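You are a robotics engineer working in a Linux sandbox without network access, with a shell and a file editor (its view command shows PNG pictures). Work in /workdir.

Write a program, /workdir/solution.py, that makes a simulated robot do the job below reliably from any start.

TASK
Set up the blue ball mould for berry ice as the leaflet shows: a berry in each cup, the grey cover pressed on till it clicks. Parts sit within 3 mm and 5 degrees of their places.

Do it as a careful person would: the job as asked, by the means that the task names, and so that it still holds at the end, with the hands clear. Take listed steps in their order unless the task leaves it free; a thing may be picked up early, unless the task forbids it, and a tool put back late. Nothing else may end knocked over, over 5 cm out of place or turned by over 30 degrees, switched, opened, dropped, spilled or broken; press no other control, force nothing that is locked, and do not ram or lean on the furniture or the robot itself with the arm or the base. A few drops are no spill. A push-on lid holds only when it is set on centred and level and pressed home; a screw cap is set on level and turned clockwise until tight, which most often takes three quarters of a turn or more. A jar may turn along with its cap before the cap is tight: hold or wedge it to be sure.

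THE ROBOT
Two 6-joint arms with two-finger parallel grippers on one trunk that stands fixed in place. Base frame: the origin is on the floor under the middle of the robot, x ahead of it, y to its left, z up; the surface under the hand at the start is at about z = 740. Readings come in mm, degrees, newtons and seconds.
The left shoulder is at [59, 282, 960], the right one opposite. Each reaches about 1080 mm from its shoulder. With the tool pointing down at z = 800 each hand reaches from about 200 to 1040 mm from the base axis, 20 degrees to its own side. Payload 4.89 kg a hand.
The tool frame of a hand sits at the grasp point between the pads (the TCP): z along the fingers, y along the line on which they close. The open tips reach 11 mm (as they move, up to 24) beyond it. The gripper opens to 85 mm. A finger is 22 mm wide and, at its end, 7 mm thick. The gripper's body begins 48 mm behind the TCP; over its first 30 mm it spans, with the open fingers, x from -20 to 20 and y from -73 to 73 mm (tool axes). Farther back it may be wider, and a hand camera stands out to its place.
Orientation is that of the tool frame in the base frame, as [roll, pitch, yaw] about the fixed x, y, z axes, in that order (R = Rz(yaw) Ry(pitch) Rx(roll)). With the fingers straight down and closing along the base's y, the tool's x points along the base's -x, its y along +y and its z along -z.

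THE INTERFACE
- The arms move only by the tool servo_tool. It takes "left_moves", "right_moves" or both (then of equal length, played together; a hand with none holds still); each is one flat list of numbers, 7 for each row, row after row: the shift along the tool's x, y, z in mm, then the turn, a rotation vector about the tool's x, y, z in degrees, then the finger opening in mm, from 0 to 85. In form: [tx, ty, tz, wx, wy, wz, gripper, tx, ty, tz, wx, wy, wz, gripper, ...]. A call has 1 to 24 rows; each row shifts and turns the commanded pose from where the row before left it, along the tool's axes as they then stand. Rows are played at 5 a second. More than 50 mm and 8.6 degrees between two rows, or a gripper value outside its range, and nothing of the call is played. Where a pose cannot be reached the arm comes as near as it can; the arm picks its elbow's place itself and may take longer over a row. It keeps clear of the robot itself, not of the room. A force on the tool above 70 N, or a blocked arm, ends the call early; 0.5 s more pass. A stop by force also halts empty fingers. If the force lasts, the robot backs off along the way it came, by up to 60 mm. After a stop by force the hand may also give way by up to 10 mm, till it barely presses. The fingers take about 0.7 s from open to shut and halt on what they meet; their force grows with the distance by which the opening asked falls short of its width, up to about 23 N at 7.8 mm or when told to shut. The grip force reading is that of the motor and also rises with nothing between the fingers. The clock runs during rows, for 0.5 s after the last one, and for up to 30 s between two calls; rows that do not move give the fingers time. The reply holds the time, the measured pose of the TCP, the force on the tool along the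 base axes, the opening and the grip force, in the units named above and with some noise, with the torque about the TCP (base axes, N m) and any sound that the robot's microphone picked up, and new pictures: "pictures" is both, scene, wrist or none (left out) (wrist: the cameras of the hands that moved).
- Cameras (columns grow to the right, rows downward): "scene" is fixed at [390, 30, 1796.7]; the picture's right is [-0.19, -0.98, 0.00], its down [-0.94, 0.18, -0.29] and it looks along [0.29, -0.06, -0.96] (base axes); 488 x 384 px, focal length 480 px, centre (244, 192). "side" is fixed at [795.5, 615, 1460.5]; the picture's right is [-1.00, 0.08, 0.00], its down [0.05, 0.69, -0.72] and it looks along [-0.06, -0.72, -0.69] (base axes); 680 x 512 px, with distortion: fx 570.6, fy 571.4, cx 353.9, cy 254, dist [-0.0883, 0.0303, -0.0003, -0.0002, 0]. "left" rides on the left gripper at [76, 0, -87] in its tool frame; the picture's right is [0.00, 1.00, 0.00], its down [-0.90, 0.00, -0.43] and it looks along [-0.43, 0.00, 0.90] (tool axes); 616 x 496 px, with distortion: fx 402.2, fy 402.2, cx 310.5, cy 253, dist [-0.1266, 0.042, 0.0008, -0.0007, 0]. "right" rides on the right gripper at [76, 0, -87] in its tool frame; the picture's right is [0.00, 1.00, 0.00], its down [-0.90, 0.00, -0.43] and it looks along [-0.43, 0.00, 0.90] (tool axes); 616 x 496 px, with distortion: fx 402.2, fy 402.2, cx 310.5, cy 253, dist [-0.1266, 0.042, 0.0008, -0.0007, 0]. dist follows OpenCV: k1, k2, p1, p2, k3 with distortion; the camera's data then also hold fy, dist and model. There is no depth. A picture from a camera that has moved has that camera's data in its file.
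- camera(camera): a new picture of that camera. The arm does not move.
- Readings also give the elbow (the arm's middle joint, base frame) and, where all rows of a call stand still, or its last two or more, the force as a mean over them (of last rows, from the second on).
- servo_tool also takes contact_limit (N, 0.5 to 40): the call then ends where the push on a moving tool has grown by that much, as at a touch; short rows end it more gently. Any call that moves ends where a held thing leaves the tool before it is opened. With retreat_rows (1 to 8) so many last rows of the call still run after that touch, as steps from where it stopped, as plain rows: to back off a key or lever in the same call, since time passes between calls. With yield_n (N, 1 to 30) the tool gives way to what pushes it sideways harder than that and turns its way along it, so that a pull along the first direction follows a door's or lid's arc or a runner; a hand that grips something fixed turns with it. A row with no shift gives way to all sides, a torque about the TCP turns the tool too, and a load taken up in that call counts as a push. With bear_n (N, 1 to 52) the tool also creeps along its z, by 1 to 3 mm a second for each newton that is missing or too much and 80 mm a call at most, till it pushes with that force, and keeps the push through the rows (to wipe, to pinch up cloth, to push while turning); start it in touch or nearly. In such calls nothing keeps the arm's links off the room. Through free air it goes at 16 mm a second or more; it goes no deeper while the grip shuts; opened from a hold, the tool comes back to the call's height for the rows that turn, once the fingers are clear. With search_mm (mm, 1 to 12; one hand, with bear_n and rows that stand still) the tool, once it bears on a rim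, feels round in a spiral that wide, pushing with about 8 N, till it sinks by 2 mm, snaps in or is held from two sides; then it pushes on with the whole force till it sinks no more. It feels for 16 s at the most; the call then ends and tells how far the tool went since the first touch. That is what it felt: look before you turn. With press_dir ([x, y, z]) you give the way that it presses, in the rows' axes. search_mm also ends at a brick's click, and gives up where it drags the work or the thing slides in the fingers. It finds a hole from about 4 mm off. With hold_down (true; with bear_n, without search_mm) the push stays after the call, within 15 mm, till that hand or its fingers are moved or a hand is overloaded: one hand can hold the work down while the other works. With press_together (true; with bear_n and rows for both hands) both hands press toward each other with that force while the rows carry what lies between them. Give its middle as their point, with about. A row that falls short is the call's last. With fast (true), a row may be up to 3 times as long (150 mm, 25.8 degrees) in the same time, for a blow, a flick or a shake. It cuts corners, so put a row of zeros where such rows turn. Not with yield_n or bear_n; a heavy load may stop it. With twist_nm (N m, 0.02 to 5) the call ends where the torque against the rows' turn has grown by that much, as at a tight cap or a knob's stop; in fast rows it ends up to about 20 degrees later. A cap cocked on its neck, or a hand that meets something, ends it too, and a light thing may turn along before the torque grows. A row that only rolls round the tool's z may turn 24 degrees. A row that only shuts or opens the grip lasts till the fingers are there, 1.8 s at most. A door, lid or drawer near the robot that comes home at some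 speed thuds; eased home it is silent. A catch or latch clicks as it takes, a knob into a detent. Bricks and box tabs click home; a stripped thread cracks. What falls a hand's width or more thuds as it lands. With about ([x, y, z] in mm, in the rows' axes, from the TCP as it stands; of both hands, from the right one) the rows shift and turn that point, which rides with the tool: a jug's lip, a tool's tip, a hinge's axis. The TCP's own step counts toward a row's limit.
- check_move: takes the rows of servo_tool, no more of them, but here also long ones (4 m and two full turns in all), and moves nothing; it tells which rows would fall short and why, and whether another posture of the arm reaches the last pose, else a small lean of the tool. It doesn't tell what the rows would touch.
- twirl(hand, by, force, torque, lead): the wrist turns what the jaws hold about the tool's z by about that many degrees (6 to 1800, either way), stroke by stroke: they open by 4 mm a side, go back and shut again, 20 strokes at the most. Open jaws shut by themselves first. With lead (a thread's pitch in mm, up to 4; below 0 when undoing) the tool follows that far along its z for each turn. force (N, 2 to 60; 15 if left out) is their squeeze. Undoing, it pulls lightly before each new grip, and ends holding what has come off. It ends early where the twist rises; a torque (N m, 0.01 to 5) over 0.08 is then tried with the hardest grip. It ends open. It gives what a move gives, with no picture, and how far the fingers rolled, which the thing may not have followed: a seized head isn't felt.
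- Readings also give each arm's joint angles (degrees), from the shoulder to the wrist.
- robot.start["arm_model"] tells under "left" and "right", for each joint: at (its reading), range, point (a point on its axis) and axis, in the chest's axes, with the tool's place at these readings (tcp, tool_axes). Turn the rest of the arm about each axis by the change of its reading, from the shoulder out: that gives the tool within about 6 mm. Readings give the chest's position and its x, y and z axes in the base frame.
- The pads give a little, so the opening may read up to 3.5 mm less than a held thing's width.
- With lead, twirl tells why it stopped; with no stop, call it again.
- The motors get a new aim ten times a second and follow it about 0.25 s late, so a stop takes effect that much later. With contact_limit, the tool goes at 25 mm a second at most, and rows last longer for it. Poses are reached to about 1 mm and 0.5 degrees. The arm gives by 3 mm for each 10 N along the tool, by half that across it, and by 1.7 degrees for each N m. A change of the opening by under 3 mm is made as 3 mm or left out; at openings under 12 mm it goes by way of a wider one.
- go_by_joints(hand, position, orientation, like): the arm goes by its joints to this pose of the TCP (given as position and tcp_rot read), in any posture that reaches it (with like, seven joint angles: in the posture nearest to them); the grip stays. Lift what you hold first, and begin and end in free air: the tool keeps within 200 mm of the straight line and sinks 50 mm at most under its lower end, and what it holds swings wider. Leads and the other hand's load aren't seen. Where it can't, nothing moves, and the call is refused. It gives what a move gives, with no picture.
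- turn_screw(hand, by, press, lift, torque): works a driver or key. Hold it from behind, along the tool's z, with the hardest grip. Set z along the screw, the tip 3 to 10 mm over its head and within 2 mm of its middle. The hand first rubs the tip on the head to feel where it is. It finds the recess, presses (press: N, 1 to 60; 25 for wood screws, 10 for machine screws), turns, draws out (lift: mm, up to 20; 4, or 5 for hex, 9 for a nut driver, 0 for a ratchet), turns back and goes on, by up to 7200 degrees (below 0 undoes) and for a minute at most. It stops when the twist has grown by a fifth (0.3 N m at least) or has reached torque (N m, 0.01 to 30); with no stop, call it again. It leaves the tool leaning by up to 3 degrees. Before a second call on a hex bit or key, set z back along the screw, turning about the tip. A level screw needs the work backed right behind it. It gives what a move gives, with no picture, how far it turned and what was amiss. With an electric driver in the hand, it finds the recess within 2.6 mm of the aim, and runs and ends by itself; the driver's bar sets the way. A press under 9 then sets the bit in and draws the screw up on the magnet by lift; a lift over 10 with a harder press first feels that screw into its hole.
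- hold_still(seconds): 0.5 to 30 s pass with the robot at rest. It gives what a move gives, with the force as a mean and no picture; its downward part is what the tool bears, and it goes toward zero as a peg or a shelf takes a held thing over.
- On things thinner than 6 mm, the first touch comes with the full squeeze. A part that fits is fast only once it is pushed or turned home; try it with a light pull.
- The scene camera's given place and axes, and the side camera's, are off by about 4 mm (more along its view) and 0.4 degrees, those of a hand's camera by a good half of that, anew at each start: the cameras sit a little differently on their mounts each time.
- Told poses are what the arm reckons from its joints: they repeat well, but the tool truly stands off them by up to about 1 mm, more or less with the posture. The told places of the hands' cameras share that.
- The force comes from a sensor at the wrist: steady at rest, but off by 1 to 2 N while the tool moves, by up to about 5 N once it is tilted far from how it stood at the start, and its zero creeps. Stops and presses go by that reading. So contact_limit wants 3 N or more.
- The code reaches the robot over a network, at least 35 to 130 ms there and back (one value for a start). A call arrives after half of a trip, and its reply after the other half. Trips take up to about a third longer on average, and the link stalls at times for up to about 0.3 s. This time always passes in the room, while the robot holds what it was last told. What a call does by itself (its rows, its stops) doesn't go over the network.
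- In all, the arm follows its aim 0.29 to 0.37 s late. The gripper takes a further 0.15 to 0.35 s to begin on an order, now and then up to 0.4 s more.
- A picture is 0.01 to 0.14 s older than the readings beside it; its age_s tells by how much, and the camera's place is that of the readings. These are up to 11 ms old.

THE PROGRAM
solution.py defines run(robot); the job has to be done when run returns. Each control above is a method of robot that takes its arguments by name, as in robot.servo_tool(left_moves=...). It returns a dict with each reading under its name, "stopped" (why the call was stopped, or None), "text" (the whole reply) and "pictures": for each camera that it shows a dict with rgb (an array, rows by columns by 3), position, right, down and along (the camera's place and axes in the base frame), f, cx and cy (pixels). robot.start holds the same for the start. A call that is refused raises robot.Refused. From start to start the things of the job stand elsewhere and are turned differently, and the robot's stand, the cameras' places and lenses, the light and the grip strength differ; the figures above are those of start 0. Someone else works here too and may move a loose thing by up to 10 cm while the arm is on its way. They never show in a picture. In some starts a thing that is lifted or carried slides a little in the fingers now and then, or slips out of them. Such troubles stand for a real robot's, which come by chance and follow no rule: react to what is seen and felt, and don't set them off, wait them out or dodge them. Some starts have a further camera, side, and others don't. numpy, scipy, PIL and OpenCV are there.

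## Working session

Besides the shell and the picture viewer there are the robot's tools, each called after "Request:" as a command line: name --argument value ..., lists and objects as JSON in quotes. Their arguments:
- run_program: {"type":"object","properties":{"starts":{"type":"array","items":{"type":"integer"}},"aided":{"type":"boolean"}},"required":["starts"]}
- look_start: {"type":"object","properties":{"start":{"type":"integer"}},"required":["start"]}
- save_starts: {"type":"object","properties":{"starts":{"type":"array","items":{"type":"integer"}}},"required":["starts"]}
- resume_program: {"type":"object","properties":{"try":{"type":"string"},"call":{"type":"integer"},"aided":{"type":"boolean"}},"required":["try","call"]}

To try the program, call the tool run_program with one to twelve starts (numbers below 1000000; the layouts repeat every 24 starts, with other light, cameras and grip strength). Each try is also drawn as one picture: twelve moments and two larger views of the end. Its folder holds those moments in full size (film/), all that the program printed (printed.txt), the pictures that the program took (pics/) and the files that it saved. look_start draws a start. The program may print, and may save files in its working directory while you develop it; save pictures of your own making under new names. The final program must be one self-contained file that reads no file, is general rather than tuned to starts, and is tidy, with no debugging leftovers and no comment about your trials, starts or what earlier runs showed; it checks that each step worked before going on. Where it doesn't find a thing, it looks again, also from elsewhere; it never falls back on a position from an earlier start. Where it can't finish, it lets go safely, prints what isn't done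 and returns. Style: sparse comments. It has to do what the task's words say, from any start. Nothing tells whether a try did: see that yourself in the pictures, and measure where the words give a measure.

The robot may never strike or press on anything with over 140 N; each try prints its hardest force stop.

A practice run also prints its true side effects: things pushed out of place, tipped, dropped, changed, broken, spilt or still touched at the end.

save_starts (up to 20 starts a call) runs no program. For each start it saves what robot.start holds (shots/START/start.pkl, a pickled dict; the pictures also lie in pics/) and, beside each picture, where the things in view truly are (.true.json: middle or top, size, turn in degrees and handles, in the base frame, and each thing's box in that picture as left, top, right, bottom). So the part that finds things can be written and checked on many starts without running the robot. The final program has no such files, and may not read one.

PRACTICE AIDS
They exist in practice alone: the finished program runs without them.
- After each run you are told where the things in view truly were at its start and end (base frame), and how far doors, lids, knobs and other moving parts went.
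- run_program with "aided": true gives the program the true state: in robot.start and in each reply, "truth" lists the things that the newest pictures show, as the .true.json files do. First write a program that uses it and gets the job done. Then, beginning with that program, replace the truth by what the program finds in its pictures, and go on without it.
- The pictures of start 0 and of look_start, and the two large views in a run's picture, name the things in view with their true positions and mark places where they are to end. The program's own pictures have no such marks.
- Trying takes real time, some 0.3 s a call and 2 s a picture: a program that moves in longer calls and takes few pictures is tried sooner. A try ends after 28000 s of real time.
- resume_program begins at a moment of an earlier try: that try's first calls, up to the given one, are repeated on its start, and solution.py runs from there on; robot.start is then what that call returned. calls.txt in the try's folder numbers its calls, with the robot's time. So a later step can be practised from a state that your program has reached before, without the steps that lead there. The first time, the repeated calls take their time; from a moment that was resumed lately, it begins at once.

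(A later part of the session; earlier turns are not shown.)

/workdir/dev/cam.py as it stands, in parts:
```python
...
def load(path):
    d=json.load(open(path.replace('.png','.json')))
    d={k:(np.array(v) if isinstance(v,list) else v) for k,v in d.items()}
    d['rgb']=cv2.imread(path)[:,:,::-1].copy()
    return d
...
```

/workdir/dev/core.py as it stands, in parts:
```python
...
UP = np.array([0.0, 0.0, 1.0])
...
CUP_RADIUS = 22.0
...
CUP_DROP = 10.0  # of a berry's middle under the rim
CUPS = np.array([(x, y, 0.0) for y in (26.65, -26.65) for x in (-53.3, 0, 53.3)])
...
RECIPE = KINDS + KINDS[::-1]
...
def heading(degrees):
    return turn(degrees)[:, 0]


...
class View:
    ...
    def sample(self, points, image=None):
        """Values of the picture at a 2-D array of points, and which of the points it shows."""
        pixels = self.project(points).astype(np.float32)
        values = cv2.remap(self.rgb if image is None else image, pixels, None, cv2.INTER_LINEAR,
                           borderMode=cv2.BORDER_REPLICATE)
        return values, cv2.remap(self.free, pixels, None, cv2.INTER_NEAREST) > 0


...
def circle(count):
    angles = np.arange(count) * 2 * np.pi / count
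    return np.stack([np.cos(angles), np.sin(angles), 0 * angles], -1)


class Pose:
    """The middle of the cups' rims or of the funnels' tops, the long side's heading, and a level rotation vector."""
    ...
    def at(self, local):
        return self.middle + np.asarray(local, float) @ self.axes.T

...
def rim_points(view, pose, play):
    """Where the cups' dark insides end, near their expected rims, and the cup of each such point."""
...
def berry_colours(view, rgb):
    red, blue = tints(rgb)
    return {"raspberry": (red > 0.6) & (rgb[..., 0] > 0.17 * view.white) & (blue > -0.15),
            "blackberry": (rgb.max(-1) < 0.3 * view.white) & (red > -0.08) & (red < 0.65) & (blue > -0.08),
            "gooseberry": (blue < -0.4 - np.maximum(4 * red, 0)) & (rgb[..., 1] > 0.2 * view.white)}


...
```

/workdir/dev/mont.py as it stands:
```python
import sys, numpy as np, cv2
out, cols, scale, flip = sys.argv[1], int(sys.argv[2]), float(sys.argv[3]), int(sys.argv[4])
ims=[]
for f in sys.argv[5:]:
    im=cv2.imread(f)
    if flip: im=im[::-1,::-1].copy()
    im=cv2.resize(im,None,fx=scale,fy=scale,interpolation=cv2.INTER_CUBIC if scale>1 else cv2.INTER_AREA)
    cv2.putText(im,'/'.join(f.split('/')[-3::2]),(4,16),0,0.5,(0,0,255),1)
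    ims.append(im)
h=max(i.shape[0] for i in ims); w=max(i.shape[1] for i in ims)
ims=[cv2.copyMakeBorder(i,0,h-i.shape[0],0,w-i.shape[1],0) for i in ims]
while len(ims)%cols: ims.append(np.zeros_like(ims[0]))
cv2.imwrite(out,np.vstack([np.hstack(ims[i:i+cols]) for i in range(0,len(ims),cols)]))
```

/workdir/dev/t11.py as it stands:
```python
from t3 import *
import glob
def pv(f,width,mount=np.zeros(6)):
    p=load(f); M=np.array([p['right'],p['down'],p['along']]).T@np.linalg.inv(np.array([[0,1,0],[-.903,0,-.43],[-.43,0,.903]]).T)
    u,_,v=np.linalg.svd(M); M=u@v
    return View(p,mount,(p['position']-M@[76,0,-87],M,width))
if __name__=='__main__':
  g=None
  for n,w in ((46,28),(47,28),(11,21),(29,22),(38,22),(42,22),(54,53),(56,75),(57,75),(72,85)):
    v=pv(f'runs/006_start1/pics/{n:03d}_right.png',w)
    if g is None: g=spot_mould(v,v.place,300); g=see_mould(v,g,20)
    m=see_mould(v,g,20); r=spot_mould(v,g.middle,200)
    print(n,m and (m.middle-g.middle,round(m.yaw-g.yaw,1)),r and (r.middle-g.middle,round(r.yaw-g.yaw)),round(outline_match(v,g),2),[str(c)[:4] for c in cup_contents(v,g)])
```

```bash
cd /workdir; cat runs/017_start1/res.txt runs/017_start8/res.txt | cut -c1-150
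```

```text
blac placed w 19.6 true [-0.5  1.2] seen [-0.9  1.9] 99
  from [-0.8  2. ] want [0. 0.] got [0.1 1.5] true [0.6 1.2] err 1.5 t99 z760.7 z757.3! w17.1 [852.0, -235.0]
  from [0.1 1.5] want [5. 0.] got [0.2 1.4] true [0.5 0.2] err 4.9 t99 z761.1 z757.7! w11.5 [852.0, -234.0]
  from [0.2 1.4] want [ 4.2 -0. ] got [4.2 1.6] true [4.6 0.9] err 1.6 t99 z761.3 z756.8! w17.5 [851.0, -234.0]
  from [4.2 1.6] want [0. 0.] got [-1.1  1.2] true [-0.4  1.2] err 1.6 t99 z761.3 z756.2! w17.8 [851.0, -234.0]
  from [-1.1  1.2] want [ 3.3 -0. ] got [ 4.4 -0.3] true [ 4.5 -0.1] err 1.1 t99 z761.2 z757.3! w17.5 [851.0, -234.0]
  from [ 4.4 -0.3] want [0. 0.] got [-0.9  1.1] true [-0.4  1.2] err 1.4 t99 z760.9 z757.3! w17.5 [851.0, -234.0]
  from [-0.9  1.1] want [-4.8  0. ] got [-3.9  0.9] true [-3.5  0.5] err 1.3 t99 z760.6 z757.5! w17.1 [851.0, -233.0]
  from [-3.9  0.9] want [0. 0.] got [-3.7  3.2] true [-4.2  3.6] err 4.9 t99 z760.7 z757.6! w13.3 [851.0, -233.0]
  from [-3.7  3.2] want [0. 0.] got [-1.  3.] true [-0.4  2.8] err 3.1 t99 z760.9 z756.9! w17.5 [851.0, -233.0]
  from [-1.  3.] want [0. 0.] got [-0.9  3.5] true [-1.4  2.9] err 3.6 t99 z761.6 z757.7! w13.6 [851.0, -232.0]
blac placed w 19.2 true [-0.5  0.8] seen [-0.9  1.3] 99
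  from [-0.8  1.4] want [4.9 0. ] got [3.6 1.2] true [3.6 0.6] err 1.8 t99 z761.7 z755.9 w18.5 [850.0, -231.0]
  from [3.6 1.2] want [0. 0.] got [-0.4  0.2] true [-0.5 -0.2] err 0.4 t99 z760.9 z757.3! w17.5 [850.0, -230.0]
  from [-0.4  0.2] want [4.2 0. ] got [-0.7 -0.6] true [-0.6 -1.2] err 4.9 t99 z761.0 z757.6! w17.1 [850.0, -230.0]
  from [-0.7 -0.6] want [-4.4  0. ] got [-4.   0.4] true [-4.6 -0.4] err 0.6 t99 z762.7! z756.6 w18.5 [850.0, -229.0]
  from [-4.   0.4] want [0. 0.] got [-1.8  1.5] true [-1.6  0.4] err 2.3 t99 z761.6 z756.4! w17.8 [850.0, -228.0]
  from [-1.8  1.5] want [0. 0.] got [-0.3  1.6] true [0.4 0.3] err 1.6 t99 z760.7 z756.4 w18.5 [850.0, -228.0]
  from [-0.3  1.6] want [4. 0.] got [4.6 1.9] true [4.3 0.6] err 2.0 t99 z760.7 z757.0! w17.5 [850.0, -227.0]
  from [4.6 1.9] want [0. 0.] got [-0.6  1.8] true [-0.7  0.9] err 1.9 t99 z761.0 z756.3! w17.8 [850.0, -226.0]
  from [-0.6  1.8] want [-3.7  0. ] got [-0.7  2. ] true [-0.7  0.9] err 3.6 t99 z762.0! z759.2! w11.9 [850.0, -226.0]
  from [-0.7  2. ] want [0. 0.] got [-0.6  1. ] true [0.3 0.9] err 1.2 t99 z761.4 z757.0! w17.5 [850.0, -226.0]
rasp placed w 21.3 true [-1.5  0.6] seen [-1.3  0.8] 0
  from [-0.8  1.3] want [-4.1  1.3] got [-3.7  1.3] true [-2.9  0.2] err 0.4 t0 z761.6 z756.9 w19.6 [850.0, -225.0]
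  from [-3.9  0. ] want [0. 0.] got [0.3 1.7] true [0.5 1.8] err 1.7 t0 z762.2 z757.5! w19.2 [850.0, -224.0]
  from [-1.6  0.4] want [-4.8  0.4] got [-1.6 -0.3] true [-1.  -0.5] err 3.3 t0 z763.1 z759.6! w13.6 [850.0, -224.0]
  from [-0.1  1.7] want [-4.   1.7] got [-4.1  1.1] true [-4.1  2.4] err 0.5 t0 z761.8 z757.6 w19.2 [849.0, -225.0]
  from [-4.2  0. ] want [0. 0.] got [-3.9  1.3] true [-3.6  1.1] err 4.1 t0 z762.6 z759.5! w13.6 [849.0, -224.0]
  from [-4.1  0. ] want [0. 0.] got [0.3 1.2] true [-0.2  1.9] err 1.3 t0 z761.6 z756.5 w19.2 [850.0, -224.0]
goos placed w 22.4 true [-0.1  0.4] seen [-0.9  1.5] 0
  from [0.3 1.7] want [3.5 1.7] got [3.2 2.2] true [2.3 1.2] err 0.5 t0 z763.4 z759.8! w19.9 [849.0, -221.0]
  from [3.9 0. ] want [0. 0.] got [0.5 1.5] true [-0.8  0.9] err 1.6 t0 z763.6 z759.8! w19.9 [848.0, -221.0]
  from [0.  1.6] want [4.7 1.6] got [5.  2.1] true [3.1 1.8] err 0.6 t0 z763.4 z759.6! w19.9 [848.0, -219.0]
  from [5.4 0. ] want [0. 0.] got [-0.1  0.8] true [-1.5  0.9] err 0.8 t0 z763.5 z759.5! w20.3 [848.0, -219.0]
blac placed w 20.0 true [-1.6 -0.9] seen [-1.9  0. ] 99
  from [-1.8  0.5] want [ 4. -0.] got [-1.7  0.2] true [-0.7 -0.7] err 5.7 t99 z760.8 z758.5! w12.0 [747.0, -134.0]
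  from [-1.7  0.2] want [5. 0.] got [3.9 0.9] true [ 4.3 -0.9] err 1.4 t99 z761.2 z758.3! w16.8 [747.0, -134.0]
  from [3.9 0.9] want [0. 0.] got [4. 1.] true [3.6 0.3] err 4.1 t99 z760.9 z759.3! w12.0 [748.0, -135.0]
  from [4. 1.] want [0. 0.] got [0.1 0.2] true [0.5 0. ] err 0.2 t99 z761.3 z757.4! w17.6 [747.0, -137.0]
  from [0.1 0.2] want [ 3.3 -0. ] got [ 4.2 -0.6] true [ 4.4 -0.9] err 1.0 t99 z760.9 z755.9! w18.4 [747.0, -137.0]
  from [ 4.2 -0.6] want [0. 0.] got [ 4.5 -0.6] true [ 5.3 -1.2] err 4.6 t99 z761.4 z758.6! w11.5 [747.0, -137.0]
  from [ 4.5 -0.6] want [0. 0.] got [-0.6  0.6] true [ 0.2 -1. ] err 0.9 t99 z761.9 z756.7! w17.6 [747.0, -138.0]
  from [-0.6  0.6] want [ 4. -0.] got [ 4.5 -0.1] true [ 4.  -0.7] err 0.5 t99 z760.8 z757.0! w17.3 [749.0, -138.0]
  from [ 4.5 -0. ] want [0. 0.] got [-0.4 -0.1] true [-0.  -1.9] err 0.4 t99 z760.8 z758.0! w16.8 [749.0, -139.0]
  from [-0.4 -0.1] want [-5.  0.] got [-0.6  3.4] true [-0.4  2.5] err 5.6 t99 z761.4 z758.1! w12.0 [749.0, -140.0]
blac placed w 19.5 true [-0.4 -1.1] seen [-0.1 -1. ] 82
  from [-0.3 -0.9] want [ 4.9 -0. ] got [0.6 2.7] true [0.  2.9] err 5.1 t82 z760.9 z758.3! w11.5 [749.0, -141.0]
  from [0.6 2.7] want [0. 0.] got [0.9 2.3] true [0.9 1.8] err 2.4 t82 z761.3 z759.0! w12.5 [749.0, -141.0]
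  from [0.9 2.3] want [0. 0.] got [-0.1  1.4] true [-0.3  0.9] err 1.4 t82 z760.8 z757.6! w16.8 [749.0, -142.0]
  from [-0.1  1.4] want [-4.4  0. ] got [-5.6  2. ] true [-5.2  1.8] err 2.3 t82 z760.3 z756.7! w17.6 [749.0, -144.0]
  from [-5.6  2. ] want [0. 0.] got [-5.7  1.2] true [-5.4  0.8] err 5.8 t82 z761.3 z759.2! w12.0 [749.0, -144.0]
  from [-5.7  1.2] want [0. 0.] got [-1.2  2. ] true [-0.3  0.9] err 2.3 t82 z760.9 z757.0! w16.8 [750.0, -144.0]
  from [-1.3  2. ] want [0. 0.] got [-0.1  1. ] true [0.7 0.8] err 1.0 t82 z761.3 z757.4! w16.3 [750.0, -145.0]
  from [-0.1  1. ] want [-4.  0.] got [-4.3 -0. ] true [-4.  -0.3] err 0.3 t82 z760.2 z756.8 w17.9 [750.0, -146.0]
  from [-4.3 -0.1] want [0. 0.] got [0.1 0.2] true [-0. -1.] err 0.2 t82 z760.9 z756.5! w17.6 [750.0, -146.0]
  from [0.1 0.2] want [ 3.4 -0. ] got [4.1 0.6] true [3.2 0.5] err 0.9 t82 z760.7 z757.1! w17.6 [751.0, -147.0]
rasp placed w 20.0 true [-0.  -0.3] seen [-0.9  0. ] 0
  from [-0.8  0.2] want [-4.3  0.2] got [-3.6  0.7] true [-3.2 -0.7] err 0.9 t0 z761.8 z758.1! w18.9 [751.0, -148.0]
  from [-3.6 -0. ] want [0. 0.] got [-0.6 -0.1] true [-0.  -1.3] err 0.6 t0 z761.9 z757.2! w19.5 [751.0, -149.0]
  from [-0.1  0.6] want [4.8 0.6] got [4.9 0.6] true [3.7 0.1] err 0.1 t0 z761.9 z757.7! w18.4 [751.0, -149.0]
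  from [5. 0.] want [0. 0.] got [-0.1  0. ] true [-1.4 -0.8] err 0.1 t0 z762.0 z757.6! w18.9 [751.0, -149.0]
  from [-0.  -0.1] want [-3.4 -0.1] got [ 0.1 -0.1] true [ 0.2 -1.3] err 3.6 t0 z761.9 z759.6! w12.8 [752.0, -149.0]
  from [-0.1 -0.1] want [-4.5 -0.1] got [-4.4 -0.4] true [-4.9 -2. ] err 0.3 t0 z762.0 z757.0! w19.2 [752.0, -150.0]
goos placed w 22.4 true [-0.2 -0.8] seen [ 0.8 -0.4] 0
  from [-0.2 -0.8] want [ 3.8 -0.8] got [ 3.7 -0.8] true [3.1 0.7] err 0.1 t0 z763.0 z759.1 w20.3 [754.0, -151.0]
  from [3.8 0. ] want [0. 0.] got [-0.4 -0.9] true [-1.8 -0.5] err 1.0 t0 z763.7 z759.3! w20.3 [754.0, -151.0]
  from [-0.6 -0.7] want [ 4.9 -0.7] got [ 3.9 -1. ] true [ 3.2 -0.7] err 1.0 t0 z762.9 z759.0! w20.3 [755.0, -151.0]
  from [ 4. -0.] want [0. 0.] got [ 0.  -1.1] true [-1.8 -0.3] err 1.1 t0 z763.7 z759.4! w20.0 [756.0, -151.0]
```

```bash
cd /workdir && for n in 66 173; do awk -v n=$n '$1>=n-3 && $1<=n+3' runs/017_start1/log.txt | grep -v "^.\{11\}\(see_mould\|berry_off\|cup_cont\)" | cut -c1-190; echo; done; grep -m1 "left the tool" runs/017_start1/calls.txt | cut -c1-400; awk '$1>=22 && $1<=60' runs/017_start1/log.txt | cut -c1-150
```

```text
 63   98.2     . r n1 g22 [ 826.1 -225.5  784.5] w22.4 gf0 F[ 0.5 -0.5 -0.3]
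 64   99.2     . r n1 g22 [ 826.1 -225.5  784.5] w22.4 gf0 F[ 0.3 -0.5 -0.2]
 65  100.3     . r n2 g22 [ 825.8 -225.6  781.5] w22.4 gf0 F[ 0.  -0.2 -0.2] STOP stopped in row 2 (right hand): the force on the tool changed by as much as was asked; the commanded pose now
 65  100.3 feel(right,[ 825.5 -225.6  778.3]) -> 3.16
 66  102.0     . r n1 g12 [ 826.5 -225.4  785.7] w11.5 gf0 F[ 0.6 -0.2 -0.3] STOP stopped in row 1 (right hand): the held thing left the tool; the commanded pose is now the measured one
 67  103.0     . r n1 g12 [ 826.6 -225.5  786.2] w11.5 gf0 F[ 0.4 -0.1 -0.6]
 68  103.9     . r n1 g12 [ 826.8 -225.3  789.3] w11.5 gf0 F[ 0.3 -0.3 -0.4]
 68  103.9 pinch_in_cup(,1,0) -> False
 69  104.8     . r n1 g12 [ 826.6 -225.5  818.8] w11.5 gf0 F[ 0.   0.  -0.4]

170  235.9     . r n1 g22 [ 824.8 -224.6  784.2] w22.8 gf0 F[ 0.  -0.6 -0.1]
171  236.8     . r n1 g22 [ 824.8 -224.6  784.2] w22.8 gf0 F[ 0.  -0.7  0. ]
172  238.1     . r n2 g22 [ 825.1 -224.3  781.3] w22.8 gf0 F[-0.7 -0.9  0. ] STOP stopped in row 2 (right hand): the force on the tool changed by as much as was asked; the commanded pose now
172  238.1 feel(right,[ 824.6 -223.8  778.3]) -> 3.04
173  239.8     . r n1 g12 [ 825.6 -224.2  785.4] w11.9 gf3 F[-0.2 -0.6  0.4] STOP stopped in row 1 (right hand): the held thing left the tool; the commanded pose is now the measured one
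174  240.7     . r n1 g12 [ 825.7 -224.3  785.9] w10.8 gf2 F[ 0.  -0.1  1.4]
175  242.4   TRUTH frozen blackberry [821.0, -222.0, 753.0] yaw -86.0 tilt 99
175  242.4     . r n1 g12 [ 825.5 -224.5  788.2] w13.3 gf0 F[ 0.1 -0.1 -1. ]
175  242.4 pinch_in_cup(,1,0) -> False
176  243.3     . r n1 g12 [ 825.3 -224.6  817.8] w13.3 gf0 F[ 0.  -0.3 -0.4]

 22   44.5     . r n1 g36 [732.8  75.6 806.3] w36.4 gf0 F[-0.3 -0.1 -0.4]
 23   46.6     . r n7 g36 [732.4  74.7 781.9] w36.4 gf0 F[-0.2 -0.3 -0.3]
 23   46.6 feel(right,[732.6  74.9 781.9]) -> 0.27
 24   48.6     . r n1 g12 [732.4  74.7 781.9] w19.6 gf21 F[-0.2 -0.1 -0.3]
 25   49.6     . r n1 g12 [732.4  74.7 781.9] w19.6 gf21 F[-0.3 -0.3 -0.3]
 26   50.5   TRUTH frozen blackberry [733.0, 74.0, 786.0] yaw -120.0 tilt 99
 26   50.5     . r n1 g12 [732.4  74.7 810. ] w19.6 gf21 F[ 0.1  0.1 -1.1]
 26   50.5 pick(,right,[732.6  74.9 781.9],A(-28,0)) -> True
 27   52.9   TRUTH frozen blackberry [827.0, -228.0, 786.0] yaw -87.0 tilt 99
 27   52.9     . r n8 g12 [ 825.8 -227.6  810.5] w19.6 gf21 F[ 0.2  0.3 -0.8]
 28   53.9   TRUTH frozen blackberry [826.0, -226.0, 788.0] yaw -87.0 tilt 100
 28   53.9     . r n1 g12 [ 825.3 -226.3  812.8] w19.6 gf20 F[ 0.3 -0.3 -0.7]
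 29   54.9     . r n1 g12 [ 826.1 -227.3  811.2] w19.6 gf21 F[-0.1 -0.6 -0.7]
 30   55.8     . r n1 g12 [ 826.  -227.1  811.1] w19.6 gf21 F[-0.3 -0.1 -1. ] pic
 30   55.8 see_mould(V30,P([ 851.2 -234.5  765. ],73.5,[0. 0.])) -> P([ 851.4 -234.3  765. ],73.5,[0. 0.])
 31   56.8   TRUTH frozen blackberry [826.0, -227.0, 775.0] yaw -87.0 tilt 99
 31   56.8     . r n1 g12 [ 825.9 -226.8  799.2] w19.6 gf21 F[ 0.  -0.5 -0.6]
 32   58.5   TRUTH frozen blackberry [826.0, -227.0, 756.0] yaw -87.0 tilt 99
 32   58.5     . r n5 g12 [ 825.8 -226.5  780.2] w19.6 gf21 F[-0.4  0.1 -0.7]
 32   58.5 feel(right,[ 826.  -226.8  779.5]) -> 0.81
 33   60.4   TRUTH frozen blackberry [826.0, -226.0, 753.0] yaw -88.0 tilt 99
 33   60.4     . r n1 g22 [ 825.8 -226.7  779.7] w21.3 gf0 F[ 0.4 -0.8 -0.5]
 34   61.3     . r n1 g22 [ 825.8 -226.6  779.8] w21.3 gf0 F[ 0.5 -0.7 -0.3]
 35   62.2     . r n1 g22 [ 825.7 -226.5  787. ] w21.7 gf0 F[ 0.7 -0.6 -0.5]
 36   64.0     . r n5 g27 [ 826.3 -226.7  817.5] w26.2 gf0 F[-0.1  0.1 -0.8]
 37   66.0     . r n3 g85 [ 850.4 -233.6  925.5] w84.7 gf0 F[-0.2  0.  -1.3]
 38   66.9     . r n1 g85 [ 850.4 -233.6  925.5] w84.7 gf0 F[ 0.   0.2 -1. ] pic
 38   66.9 see_mould(V38,P([ 851.4 -234.3  765. ],73.5,[0. 0.]),0.20) -> P([ 850.9 -233.7  765. ],73.1,[0. 0.])
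 38   66.9 see_mould(V38,P([ 850.9 -233.7  765. ],73.1,[0. 0.])) -> P([ 850.9 -233.7  765. ],73.1,[0. 0.])
 38   66.9 cup_contents(V38,P([ 850.9 -233.7  765. ],73.1,[0. 0.])) -> [empty,blackberry,empty,empty,empty,empty]
 38   66.9 berry_offset(V38,P([ 850.9 -233.7  765. ],73.1,[0. 0.]),1,blackberry) -> [-0.9  1.9  0. ]
 39   69.2     . r n4 g26 [ 826.  -225.8  798.3] w26.9 gf0 F[-0.1  0.  -0.4]
 40   70.1     . r n1 g26 [ 826.  -225.8  798.4] w26.9 gf0 F[ 0.   0.1 -0.4]
 41   71.0     . r n1 g26 [ 824.8 -226.1  799.6] w26.9 gf0 F[ 0.2 -0.1 -0.6]
 42   72.5     . r n4 g26 [ 825.7 -226.1  784.2] w26.9 gf0 F[ 0.9 -0.7  0.8]
 42   72.5 feel(right,[ 825.4 -225.9  784.1]) -> 0.34
 43   73.7     . r n1 g22 [ 825.7 -226.1  783.2] w22.8 gf0 F[ 0.5  0.2 -0.8]
 44   74.6     . r n1 g22 [ 825.7 -226.1  783.3] w22.8 gf0 F[ 0.4  0.2 -0.6]
 45   76.0     . r n2 g22 [ 825.9 -226.3  781.1] w22.4 gf0 F[ 0.1 -0.6  0.2] STOP stopped in row 2 (right hand): the force on the tool changed by as m
 45   76.0 feel(right,[ 825.4 -225.9  778.3]) -> 2.82
 46   77.3     . r n1 g12 [ 826.  -225.3  781.4] w17.1 gf15 F[ 0.5 -0.3 -0.3]
 47   78.2     . r n1 g12 [ 826.  -225.3  781.4] w17.1 gf15 F[ 0.6 -0.2 -0.4]
 48   79.2     . r n1 g12 [ 825.7 -225.4  783.9] w17.1 gf15 F[-0.1 -0.1 -0.4]
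 48   79.2 pinch_in_cup(,1,0) -> True
 49   80.1   TRUTH frozen blackberry [826.0, -227.0, 761.0] yaw -88.0 tilt 99
 49   80.1     . r n1 g12 [ 825.7 -226.5  789. ] w17.1 gf15 F[ 0.1 -0.4 -0.9]
 50   81.0     . r n1 g12 [ 826.9 -225.4  788.7] w17.1 gf15 F[ 0.3 -0.5 -0.6]
 51   81.9     . r n1 g12 [ 826.  -225.5  789.5] w17.1 gf15 F[ 0.2 -0.1 -1.3]
 52   83.5     . r n4 g12 [ 826.5 -225.7  781.3] w17.1 gf15 F[-0.2  0.2  0.1] STOP stopped in row 4 (right hand): the force on the tool changed by as 
 52   83.5 feel(right,[ 826.2 -225.8  777.5]) -> 3.82
 53   85.1     . r n1 g19 [ 826.4 -225.7  781.3] w19.2 gf0 F[ 0.  -0.2 -0.2]
 54   86.1     . r n1 g19 [ 826.4 -225.7  781.3] w19.2 gf0 F[-0.1  0.3 -0.1]
 55   87.0     . r n1 g19 [ 826.2 -225.6  789.1] w19.2 gf0 F[ 0.2 -0.3 -0.7]
 56   88.7     . r n5 g24 [ 826.  -226.1  819. ] w24.5 gf0 F[ 0.2 -0.2 -1. ]
 57   90.7     . r n3 g85 [ 850.2 -233.7  925.5] w85.0 gf0 F[ 0.  -0.1 -1.1]
 58   91.7     . r n1 g85 [ 850.2 -233.7  925.5] w85.0 gf0 F[ 0.  -0.1 -0.9] pic
 58   91.7 see_mould(V58,P([ 850.9 -233.7  765. ],73.1,[0. 0.]),0.20) -> P([ 851.  -233.4  765. ],73.0,[0. 0.])
 58   91.7 see_mould(V58,P([ 851.  -233.4  765. ],73.0,[0. 0.])) -> P([ 851.  -233.4  765. ],73.0,[0. 0.])
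 58   91.7 cup_contents(V58,P([ 851.  -233.4  765. ],73.0,[0. 0.])) -> [empty,blackberry,empty,empty,empty,empty]
 58   91.7 berry_offset(V58,P([ 851.  -233.4  765. ],73.0,[0. 0.]),1,blackberry) -> [-0.   1.5  0. ]
 59   93.2     . r n4 g26 [ 826.6 -225.7  798.2] w26.2 gf0 F[ 0.  -0.4 -0.4]
 60   94.2     . r n1 g26 [ 825.1 -225.7  799.2] w26.2 gf0 F[ 0.7 -0.2 -0.6]
```

```bash
cd /workdir && ls runs/009_start1/pics/*.png | tail -8; awk '$1>=158' runs/009_start1/log.txt | cut -c1-170; python dev/mont.py v/a.png 2 1 0 $(ls runs/009_start1/pics/*right.png | tail -4)
```

```text
runs/009_start1/pics/191_right.png
runs/009_start1/pics/193_right.png
runs/009_start1/pics/196_right.png
runs/009_start1/pics/198_right.png
runs/009_start1/pics/201_right.png
runs/009_start1/pics/208_right.png
runs/009_start1/pics/218_right.png
runs/009_start1/pics/220_right.png
158  257.6     . r n1 g85 [ 819.3 -599.4  970.6] w85.0 gf0 F[ 0.1  0.2 -0.8] pic
158  257.6 spot_cover(V158,[ 820. -600.  784.],220,P([ 851.  -233.4  765. ],73.7,[0. 0.])) -> P([ 840. -544.  784.],90.0,[0. 0.])
158  257.6 fit_cover(V158,P([ 840. -544.  784.],90.0,[0. 0.])) -> P([ 838.3 -544.3  790.7],89.4,[-0.8 -0.5])
159  259.8     . r n3 g85 [ 838.7 -544.5  901.8] w85.0 gf0 F[ 0.   0.1 -0.5]
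160  260.7     . r n1 g85 [ 838.7 -544.5  901.7] w85.0 gf0 F[-0.4 -0.1 -0.4] pic
160  260.7 spot_cover(V160,[ 838.3 -544.3  784. ],220,P([ 851.  -233.4  765. ],73.7,[0. 0.])) -> P([ 839.3 -545.3  784. ],90.0,[0. 0.])
160  260.7 fit_cover(V160,P([ 839.3 -545.3  784. ],90.0,[0. 0.])) -> P([ 837.9 -544.1  787.9],89.4,[-0.1 -0.4])
160  260.7 cover_is_seated() -> False
161  264.4   TRUTH grey dome cover [831.0, -537.0, 768.0] yaw -91.0 tilt 0
161  264.4     . r n11 g85 [ 837.8 -544.3  829.2] w85.0 gf0 F[-0.1 -0.3 -0.1]
162  265.3   TRUTH grey dome cover [820.0, -525.0, 767.0] yaw -91.0 tilt 0
162  265.3     . r n1 g85 [ 837.6 -544.3  829. ] w85.0 gf0 F[ 0.  -0.1 -0.1] pic
162  265.3 fit_cover(V162,P([ 837.9 -544.1  787.9],-90.6,[-0.1 -0.4])) -> None
163  268.8     . r n10 g85 [ 838.6 -543.8  970.4] w85.0 gf0 F[-0.1  0.1 -0.9]
164  269.7     . r n1 g85 [ 838.7 -543.5  970.4] w85.0 gf0 F[-0.3  0.2 -0.7] pic
164  269.7 spot_cover(V164,[ 837.9 -544.1  784. ],220,P([ 851.  -233.4  765. ],73.7,[0. 0.])) -> P([ 820.9 -524.1  784. ],88.0,[0. 0.])
164  269.7 fit_cover(V164,P([ 820.9 -524.1  784. ],88.0,[0. 0.])) -> P([ 819.6 -523.7  790.4],89.1,[0.3 0.2])
165  272.0     . r n2 g85 [ 819.1 -523.5  902.2] w85.0 gf0 F[-0.2  0.1 -0.4]
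166  272.9     . r n1 g85 [ 818.9 -523.8  902.4] w85.0 gf0 F[ 0.1  0.  -0.4] pic
166  272.9 spot_cover(V166,[ 819.6 -523.7  784. ],220,P([ 851.  -233.4  765. ],73.7,[0. 0.])) -> P([ 820.6 -524.7  784. ],90.0,[0. 0.])
166  272.9 fit_cover(V166,P([ 820.6 -524.7  784. ],90.0,[0. 0.])) -> P([ 819.6 -523.4  788.4],88.8,[-0.1  0.2])
166  272.9 cover_is_seated() -> False
167  276.8     . r n11 g85 [ 820.4 -523.7  828.1] w85.0 gf0 F[0.1 0.2 0. ]
168  277.7     . r n1 g85 [ 820.1 -523.7  829.7] w85.0 gf0 F[-0.2 -0.4  0. ]
169  278.6     . r n1 g85 [ 820.1 -523.7  829.7] w85.0 gf0 F[-0.2 -0.5  0.2] pic
169  278.6 fit_cover(V169,P([ 819.6 -523.4  788.4],-91.2,[-0.1  0.2])) -> P([ 819.8 -524.   786.9],-91.0,[ 0.4 -0.8])
170  280.3     . r n1 g85 [ 819.6 -523.8  812.5] w85.0 gf0 F[-0.5 -0.4  0. ]
171  282.1     . r n5 g85 [ 819.5 -523.7  792.3] w85.0 gf0 F[-0.5 -0.1  0.1]
171  282.1 feel(right,[ 819.8 -524.   792.5]) -> 0.46
172  283.6     . r n1 g69 [ 819.7 -523.6  793.2] w68.2 gf3 F[-1.   0.1  2.1]
173  284.5     . r n1 g69 [ 819.7 -523.6  793.2] w68.2 gf4 F[-0.8 -0.3  2.5]
174  289.9   TRUTH grey dome cover [850.0, -234.0, 803.0] yaw 74.0 tilt 0
174  289.9     . r n23 g69 [ 850.  -234.2  827.4] w73.5 gf12 F[ 0.  -0.2 -0.4]
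175  291.5     . r n1 g69 [ 850.1 -234.4  827.2] w74.9 gf17 F[-0.1 -0.5 -1. ] pic
175  291.5 fit_cover(V175,P([ 851.  -233.4  823.5],73.7,[0. 0.]),1.00) -> P([ 849.7 -233.   824.5],73.8,[-1.3  1. ])
176  293.5   TRUTH grey dome cover [852.0, -234.0, 791.0] yaw 74.0 tilt 2
176  293.5     . r n1 g69 [ 851.3 -234.4  814.9] w74.9 gf17 F[ 0.   0.2 -0.7]
177  294.4     . r n1 g69 [ 851.1 -234.2  813.8] w74.9 gf17 F[-0.2  0.3 -1. ]
178  295.4     . r n1 g69 [ 851.4 -235.2  814.5] w74.9 gf17 F[-0.6 -0.3 -0.9]
179  297.0   TRUTH grey dome cover [852.0, -235.0, 782.0] yaw 74.0 tilt 0
179  297.0     . r n4 g69 [ 851.3 -235.2  805.9] w74.9 gf17 F[-0.3  0.3  0.5] STOP stopped in row 4 (right hand): the force on the tool changed by as much as was asked; t
179  297.0 feel(right,[ 851.3 -234.8  802.2]) -> 3.73
180  298.3     . r n1 g85 [ 851.3 -235.2  805.9] w85.0 gf0 F[-0.3 -0.2 -0.2]
181  299.3     . r n1 g85 [ 851.3 -235.2  805.9] w85.0 gf0 F[-0.3  0.  -0.2]
182  300.4     . r n2 g85 [ 850.7 -236.1  855.7] w85.0 gf0 F[-0.4  0.  -0.3]
183  303.1     . r n10 g85 [ 850.1 -234.6  971.8] w85.0 gf0 F[-0.4  0.1 -1.2]
184  304.0     . r n1 g85 [ 850.2 -234.7  971.8] w85.0 gf0 F[-0.4  0.2 -1.1] pic
184  304.0 spot_cover(V184,[ 850.  -234.2  784. ],220,P([ 851.  -233.4  765. ],73.7,[0. 0.])) -> P([1013.  -256.2  784. ],86.0,[0. 0.])
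184  304.0 fit_cover(V184,P([1013.  -256.2  784. ],86.0,[0. 0.])) -> None
184  304.0 spot_cover(V184,[ 850.  -234.2  801.5],220,None) -> P([ 852.  -234.2  801.5],74.0,[0. 0.])
184  304.0 fit_cover(V184,P([ 852.  -234.2  801.5],74.0,[0. 0.])) -> P([ 851.2 -233.5  802.8],73.4,[-2.1 -0.8])
185  306.7     . r n2 g85 [ 850.7 -233.2  901. ] w85.0 gf0 F[ 0.2 -0.4  0. ]
186  307.7     . r n1 g85 [ 850.7 -233.   901. ] w85.0 gf0 F[ 0.  -0.1  0.5] pic
186  307.7 spot_cover(V186,[ 851.2 -233.5  784. ],220,P([ 851.  -233.4  765. ],73.7,[0. 0.])) -> P([1024.2 -252.5  784. ],84.0,[0. 0.])
186  307.7 fit_cover(V186,P([1024.2 -252.5  784. ],84.0,[0. 0.])) -> None
186  307.7 spot_cover(V186,[ 851.2 -233.5  801.5],220,None) -> P([ 851.2 -233.5  801.5],74.0,[0. 0.])
186  307.7 fit_cover(V186,P([ 851.2 -233.5  801.5],74.0,[0. 0.])) -> P([ 851.5 -233.3  801.9],73.1,[-1.5  1.6])
186  307.7 cover_is_seated() -> True
187  312.2     . r n11 g48 [ 851.1 -233.8  834.9] w48.3 gf0 F[ 0.  -0.3 -0.2]
188  313.1     . r n1 g48 [ 852.  -232.7  834.9] w48.3 gf0 F[-0.2  0.   0.3]
189  314.0     . r n1 g48 [ 852.  -233.7  834.1] w48.3 gf0 F[-0.2  0.2  0. ]
190  315.8     . r n5 g48 [ 851.4 -233.7  822.7] w48.3 gf0 F[0.1 0.1 1. ] STOP stopped in row 5 (right hand): the force on the tool changed by as much as was asked; the c
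190  315.8 feel(right,[ 851.5 -233.3  817.5]) -> 5.17
191  316.7     . r n1 g48 [ 851.6 -233.7  822.6] w48.6 gf1 F[-0.4 -0.3  5.3]
192  317.6     . r n1 g48 [ 851.9 -233.6  822.4] w49.3 gf2 F[-1.  -0.5  9.2]
193  319.3     . r n1 g48 [ 852.  -233.2  821.8] w49.3 gf1 F[-2.  -0.8 12.3]
194  320.9     . r n1 g48 [ 852.4 -233.2  821.7] w49.3 gf4 F[-2.9 -1.1 16.6]
195  321.8     . r n1 g48 [ 852.3 -233.3  821.4] w50.0 gf5 F[-2.5  0.6 20.7]
196  322.8     . r n1 g48 [ 852.3 -232.9  820.8] w50.8 gf7 F[-2.6 -0.5 23.5]
197  324.4     . r n1 g48 [ 852.  -233.   820.3] w51.1 gf8 F[-4.1 -1.6 27.4] HEARD snap
198  325.6     . r n2 g48 [ 850.8 -233.1  857.5] w57.7 gf0 F[-0.3 -0.1 -0.8] STOP stopped in row 2 (right hand): the held thing left the tool; the commanded pose is now t
198  325.6 press_cover() -> True
199  326.5     . r n1 g48 [ 850.6 -233.4  879.7] w47.9 gf0 F[-0.4  0.  -0.5]
200  329.9     . r n13 g48 [ 430.  -499.8 1000.6] w47.9 gf0 F[-0.4 -0.1 -0.7]
```

View /workdir/v/a.png

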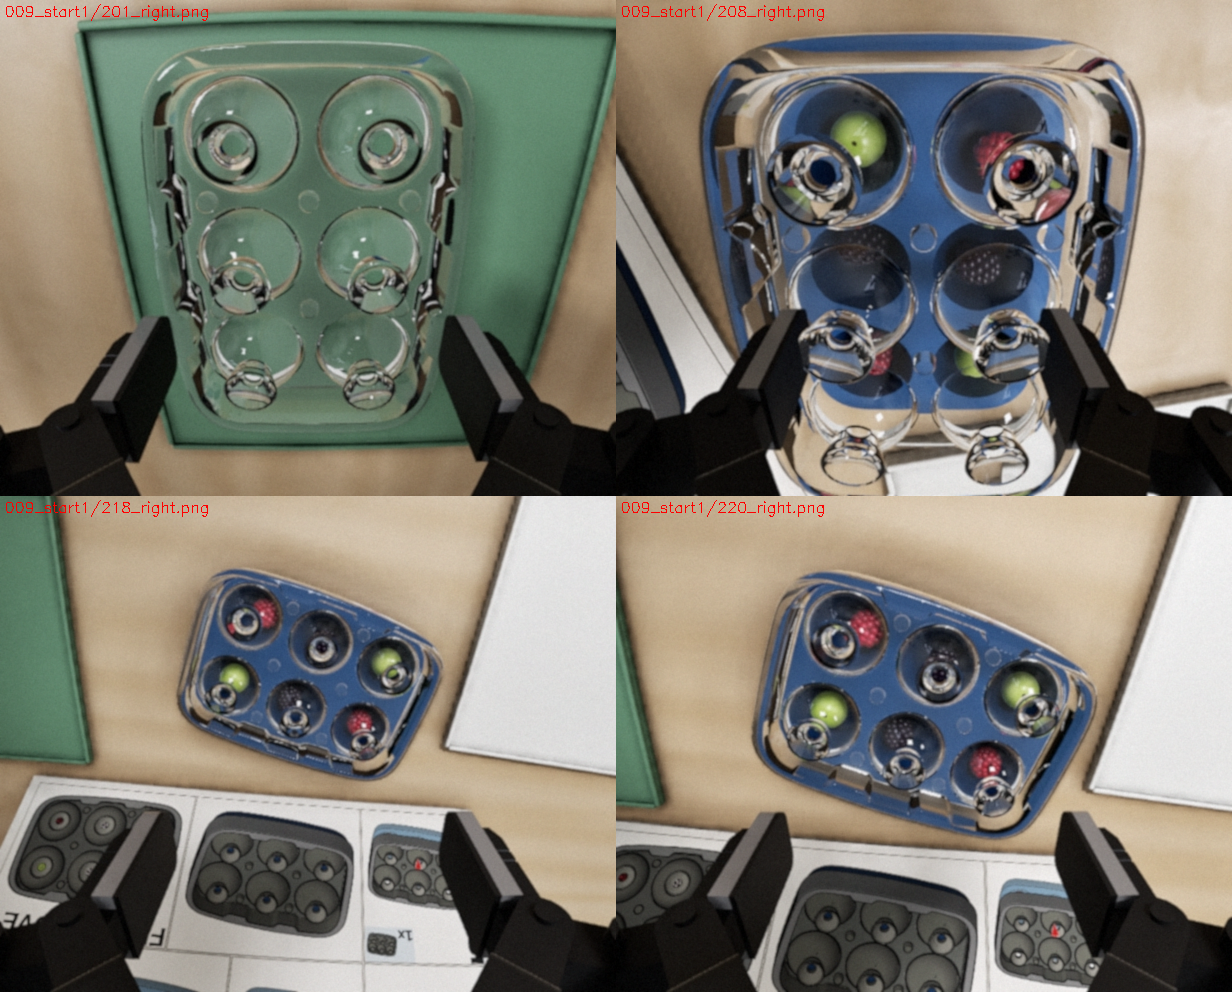

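```bash
cd /workdir && grep solve_mount runs/009_start1/log.txt; cat > dev/t17.py <<'E'
from t11 import *
import core
mount=np.array(json.load(open('dev/mounts.json')).get('1',[0]*6))
M=Pose([851,-233.4,765],73.7)
def shares(view,mould):
    disc = np.concatenate([circle(16) * radius for radius in (2.5, 5, 7)])
    rgb, seen = view.sample(mould.at(CUPS[:, None] + disc - CUP_DROP * UP), cv2.GaussianBlur(view.rgb, None, 1.5))
    C=berry_colours(view,rgb); return np.array([C[k][i].mean() for i,k in enumerate(RECIPE)])
om=core.outline_match
for n,w in ((208,75),(218,85),(220,85)):
    v=pv(f'runs/009_start1/pics/{n}_right.png',w)
    core.outline_match=lambda *a:1
    pose=M
    for play in (6,3,2):
        points,cup=rim_points(v,pose,play)
        def misses(p): return np.linalg.norm(points - Pose([p[0],p[1],765], p[2]).at(CUPS[cup]), axis=1) - CUP_RADIUS
        fit=least_squares(misses,[*pose.middle[:2],pose.yaw],loss='soft_l1',f_scale=play/8); pose=Pose([*fit.x[:2],765],fit.x[2])
    print(n,pose.middle,pose.yaw,len(points),(np.abs(fit.fun)<1).mean(),shares(v,M))
    for d in (5,10,15,25): print('   ',d,[np.round(np.sort(shares(v,Pose(M.middle+d*heading(h),M.yaw))[[0,2,3,5]])[2],2) for h in range(0,360,45)])
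E
python dev/t17.py
```

```text
 13   27.3 solve_mount() -> [[ 0.  -0.  -0.   1.2 -1.  -4.6],0.11]
208 [ 852.59 -232.85  765.  ] 73.66272721539882 133 0.49624060150375937 [0.23 0.85 0.04 0.77 0.92 0.04]
    5 [np.float64(0.21), np.float64(0.4), np.float64(0.48), np.float64(0.23), np.float64(0.15), np.float64(0.04), np.float64(0.02), np.float64(0.06)]
    10 [np.float64(0.23), np.float64(0.33), np.float64(0.4), np.float64(0.19), np.float64(0.02), np.float64(0.0), np.float64(0.0), np.float64(0.02)]
    15 [np.float64(0.02), np.float64(0.08), np.float64(0.23), np.float64(0.1), np.float64(0.0), np.float64(0.0), np.float64(0.0), np.float64(0.0)]
    25 [np.float64(0.0), np.float64(0.0), np.float64(0.0), np.float64(0.0), np.float64(0.0), np.float64(0.0), np.float64(0.0), np.float64(0.0)]
218 [ 852.04 -235.37  765.  ] 73.56916838971952 80 0.65 [0.1  0.56 0.54 0.58 0.19 0.69]
    5 [np.float64(0.42), np.float64(0.31), np.float64(0.5), np.float64(0.67), np.float64(0.69), np.float64(0.6), np.float64(0.54), np.float64(0.54)]
    10 [np.float64(0.23), np.float64(0.33), np.float64(0.4), np.float64(0.46), np.float64(0.4), np.float64(0.27), np.float64(0.25), np.float64(0.29)]
    15 [np.float64(0.02), np.float64(0.1), np.float64(0.1), np.float64(0.17), np.float64(0.04), np.float64(0.04), np.float64(0.04), np.float64(0.1)]
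    25 [np.float64(0.0), np.float64(0.0), np.float64(0.0), np.float64(0.0), np.float64(0.0), np.float64(0.0), np.float64(0.0), np.float64(0.0)]
220 [ 852.43 -234.57  765.  ] 73.67756108151082 82 0.6829268292682927 [0.29 0.46 0.54 0.71 0.23 0.85]
    5 [np.float64(0.56), np.float64(0.62), np.float64(0.67), np.float64(0.71), np.float64(0.77), np.float64(0.69), np.float64(0.6), np.float64(0.56)]
    10 [np.float64(0.31), np.float64(0.42), np.float64(0.46), np.float64(0.54), np.float64(0.44), np.float64(0.38), np.float64(0.25), np.float64(0.38)]
    15 [np.float64(0.1), np.float64(0.08), np.float64(0.12), np.float64(0.17), np.float64(0.12), np.float64(0.08), np.float64(0.02), np.float64(0.08)]
    25 [np.float64(0.0), np.float64(0.0), np.float64(0.0), np.float64(0.0), np.float64(0.0), np.float64(0.0), np.float64(0.0), np.float64(0.0)]
```

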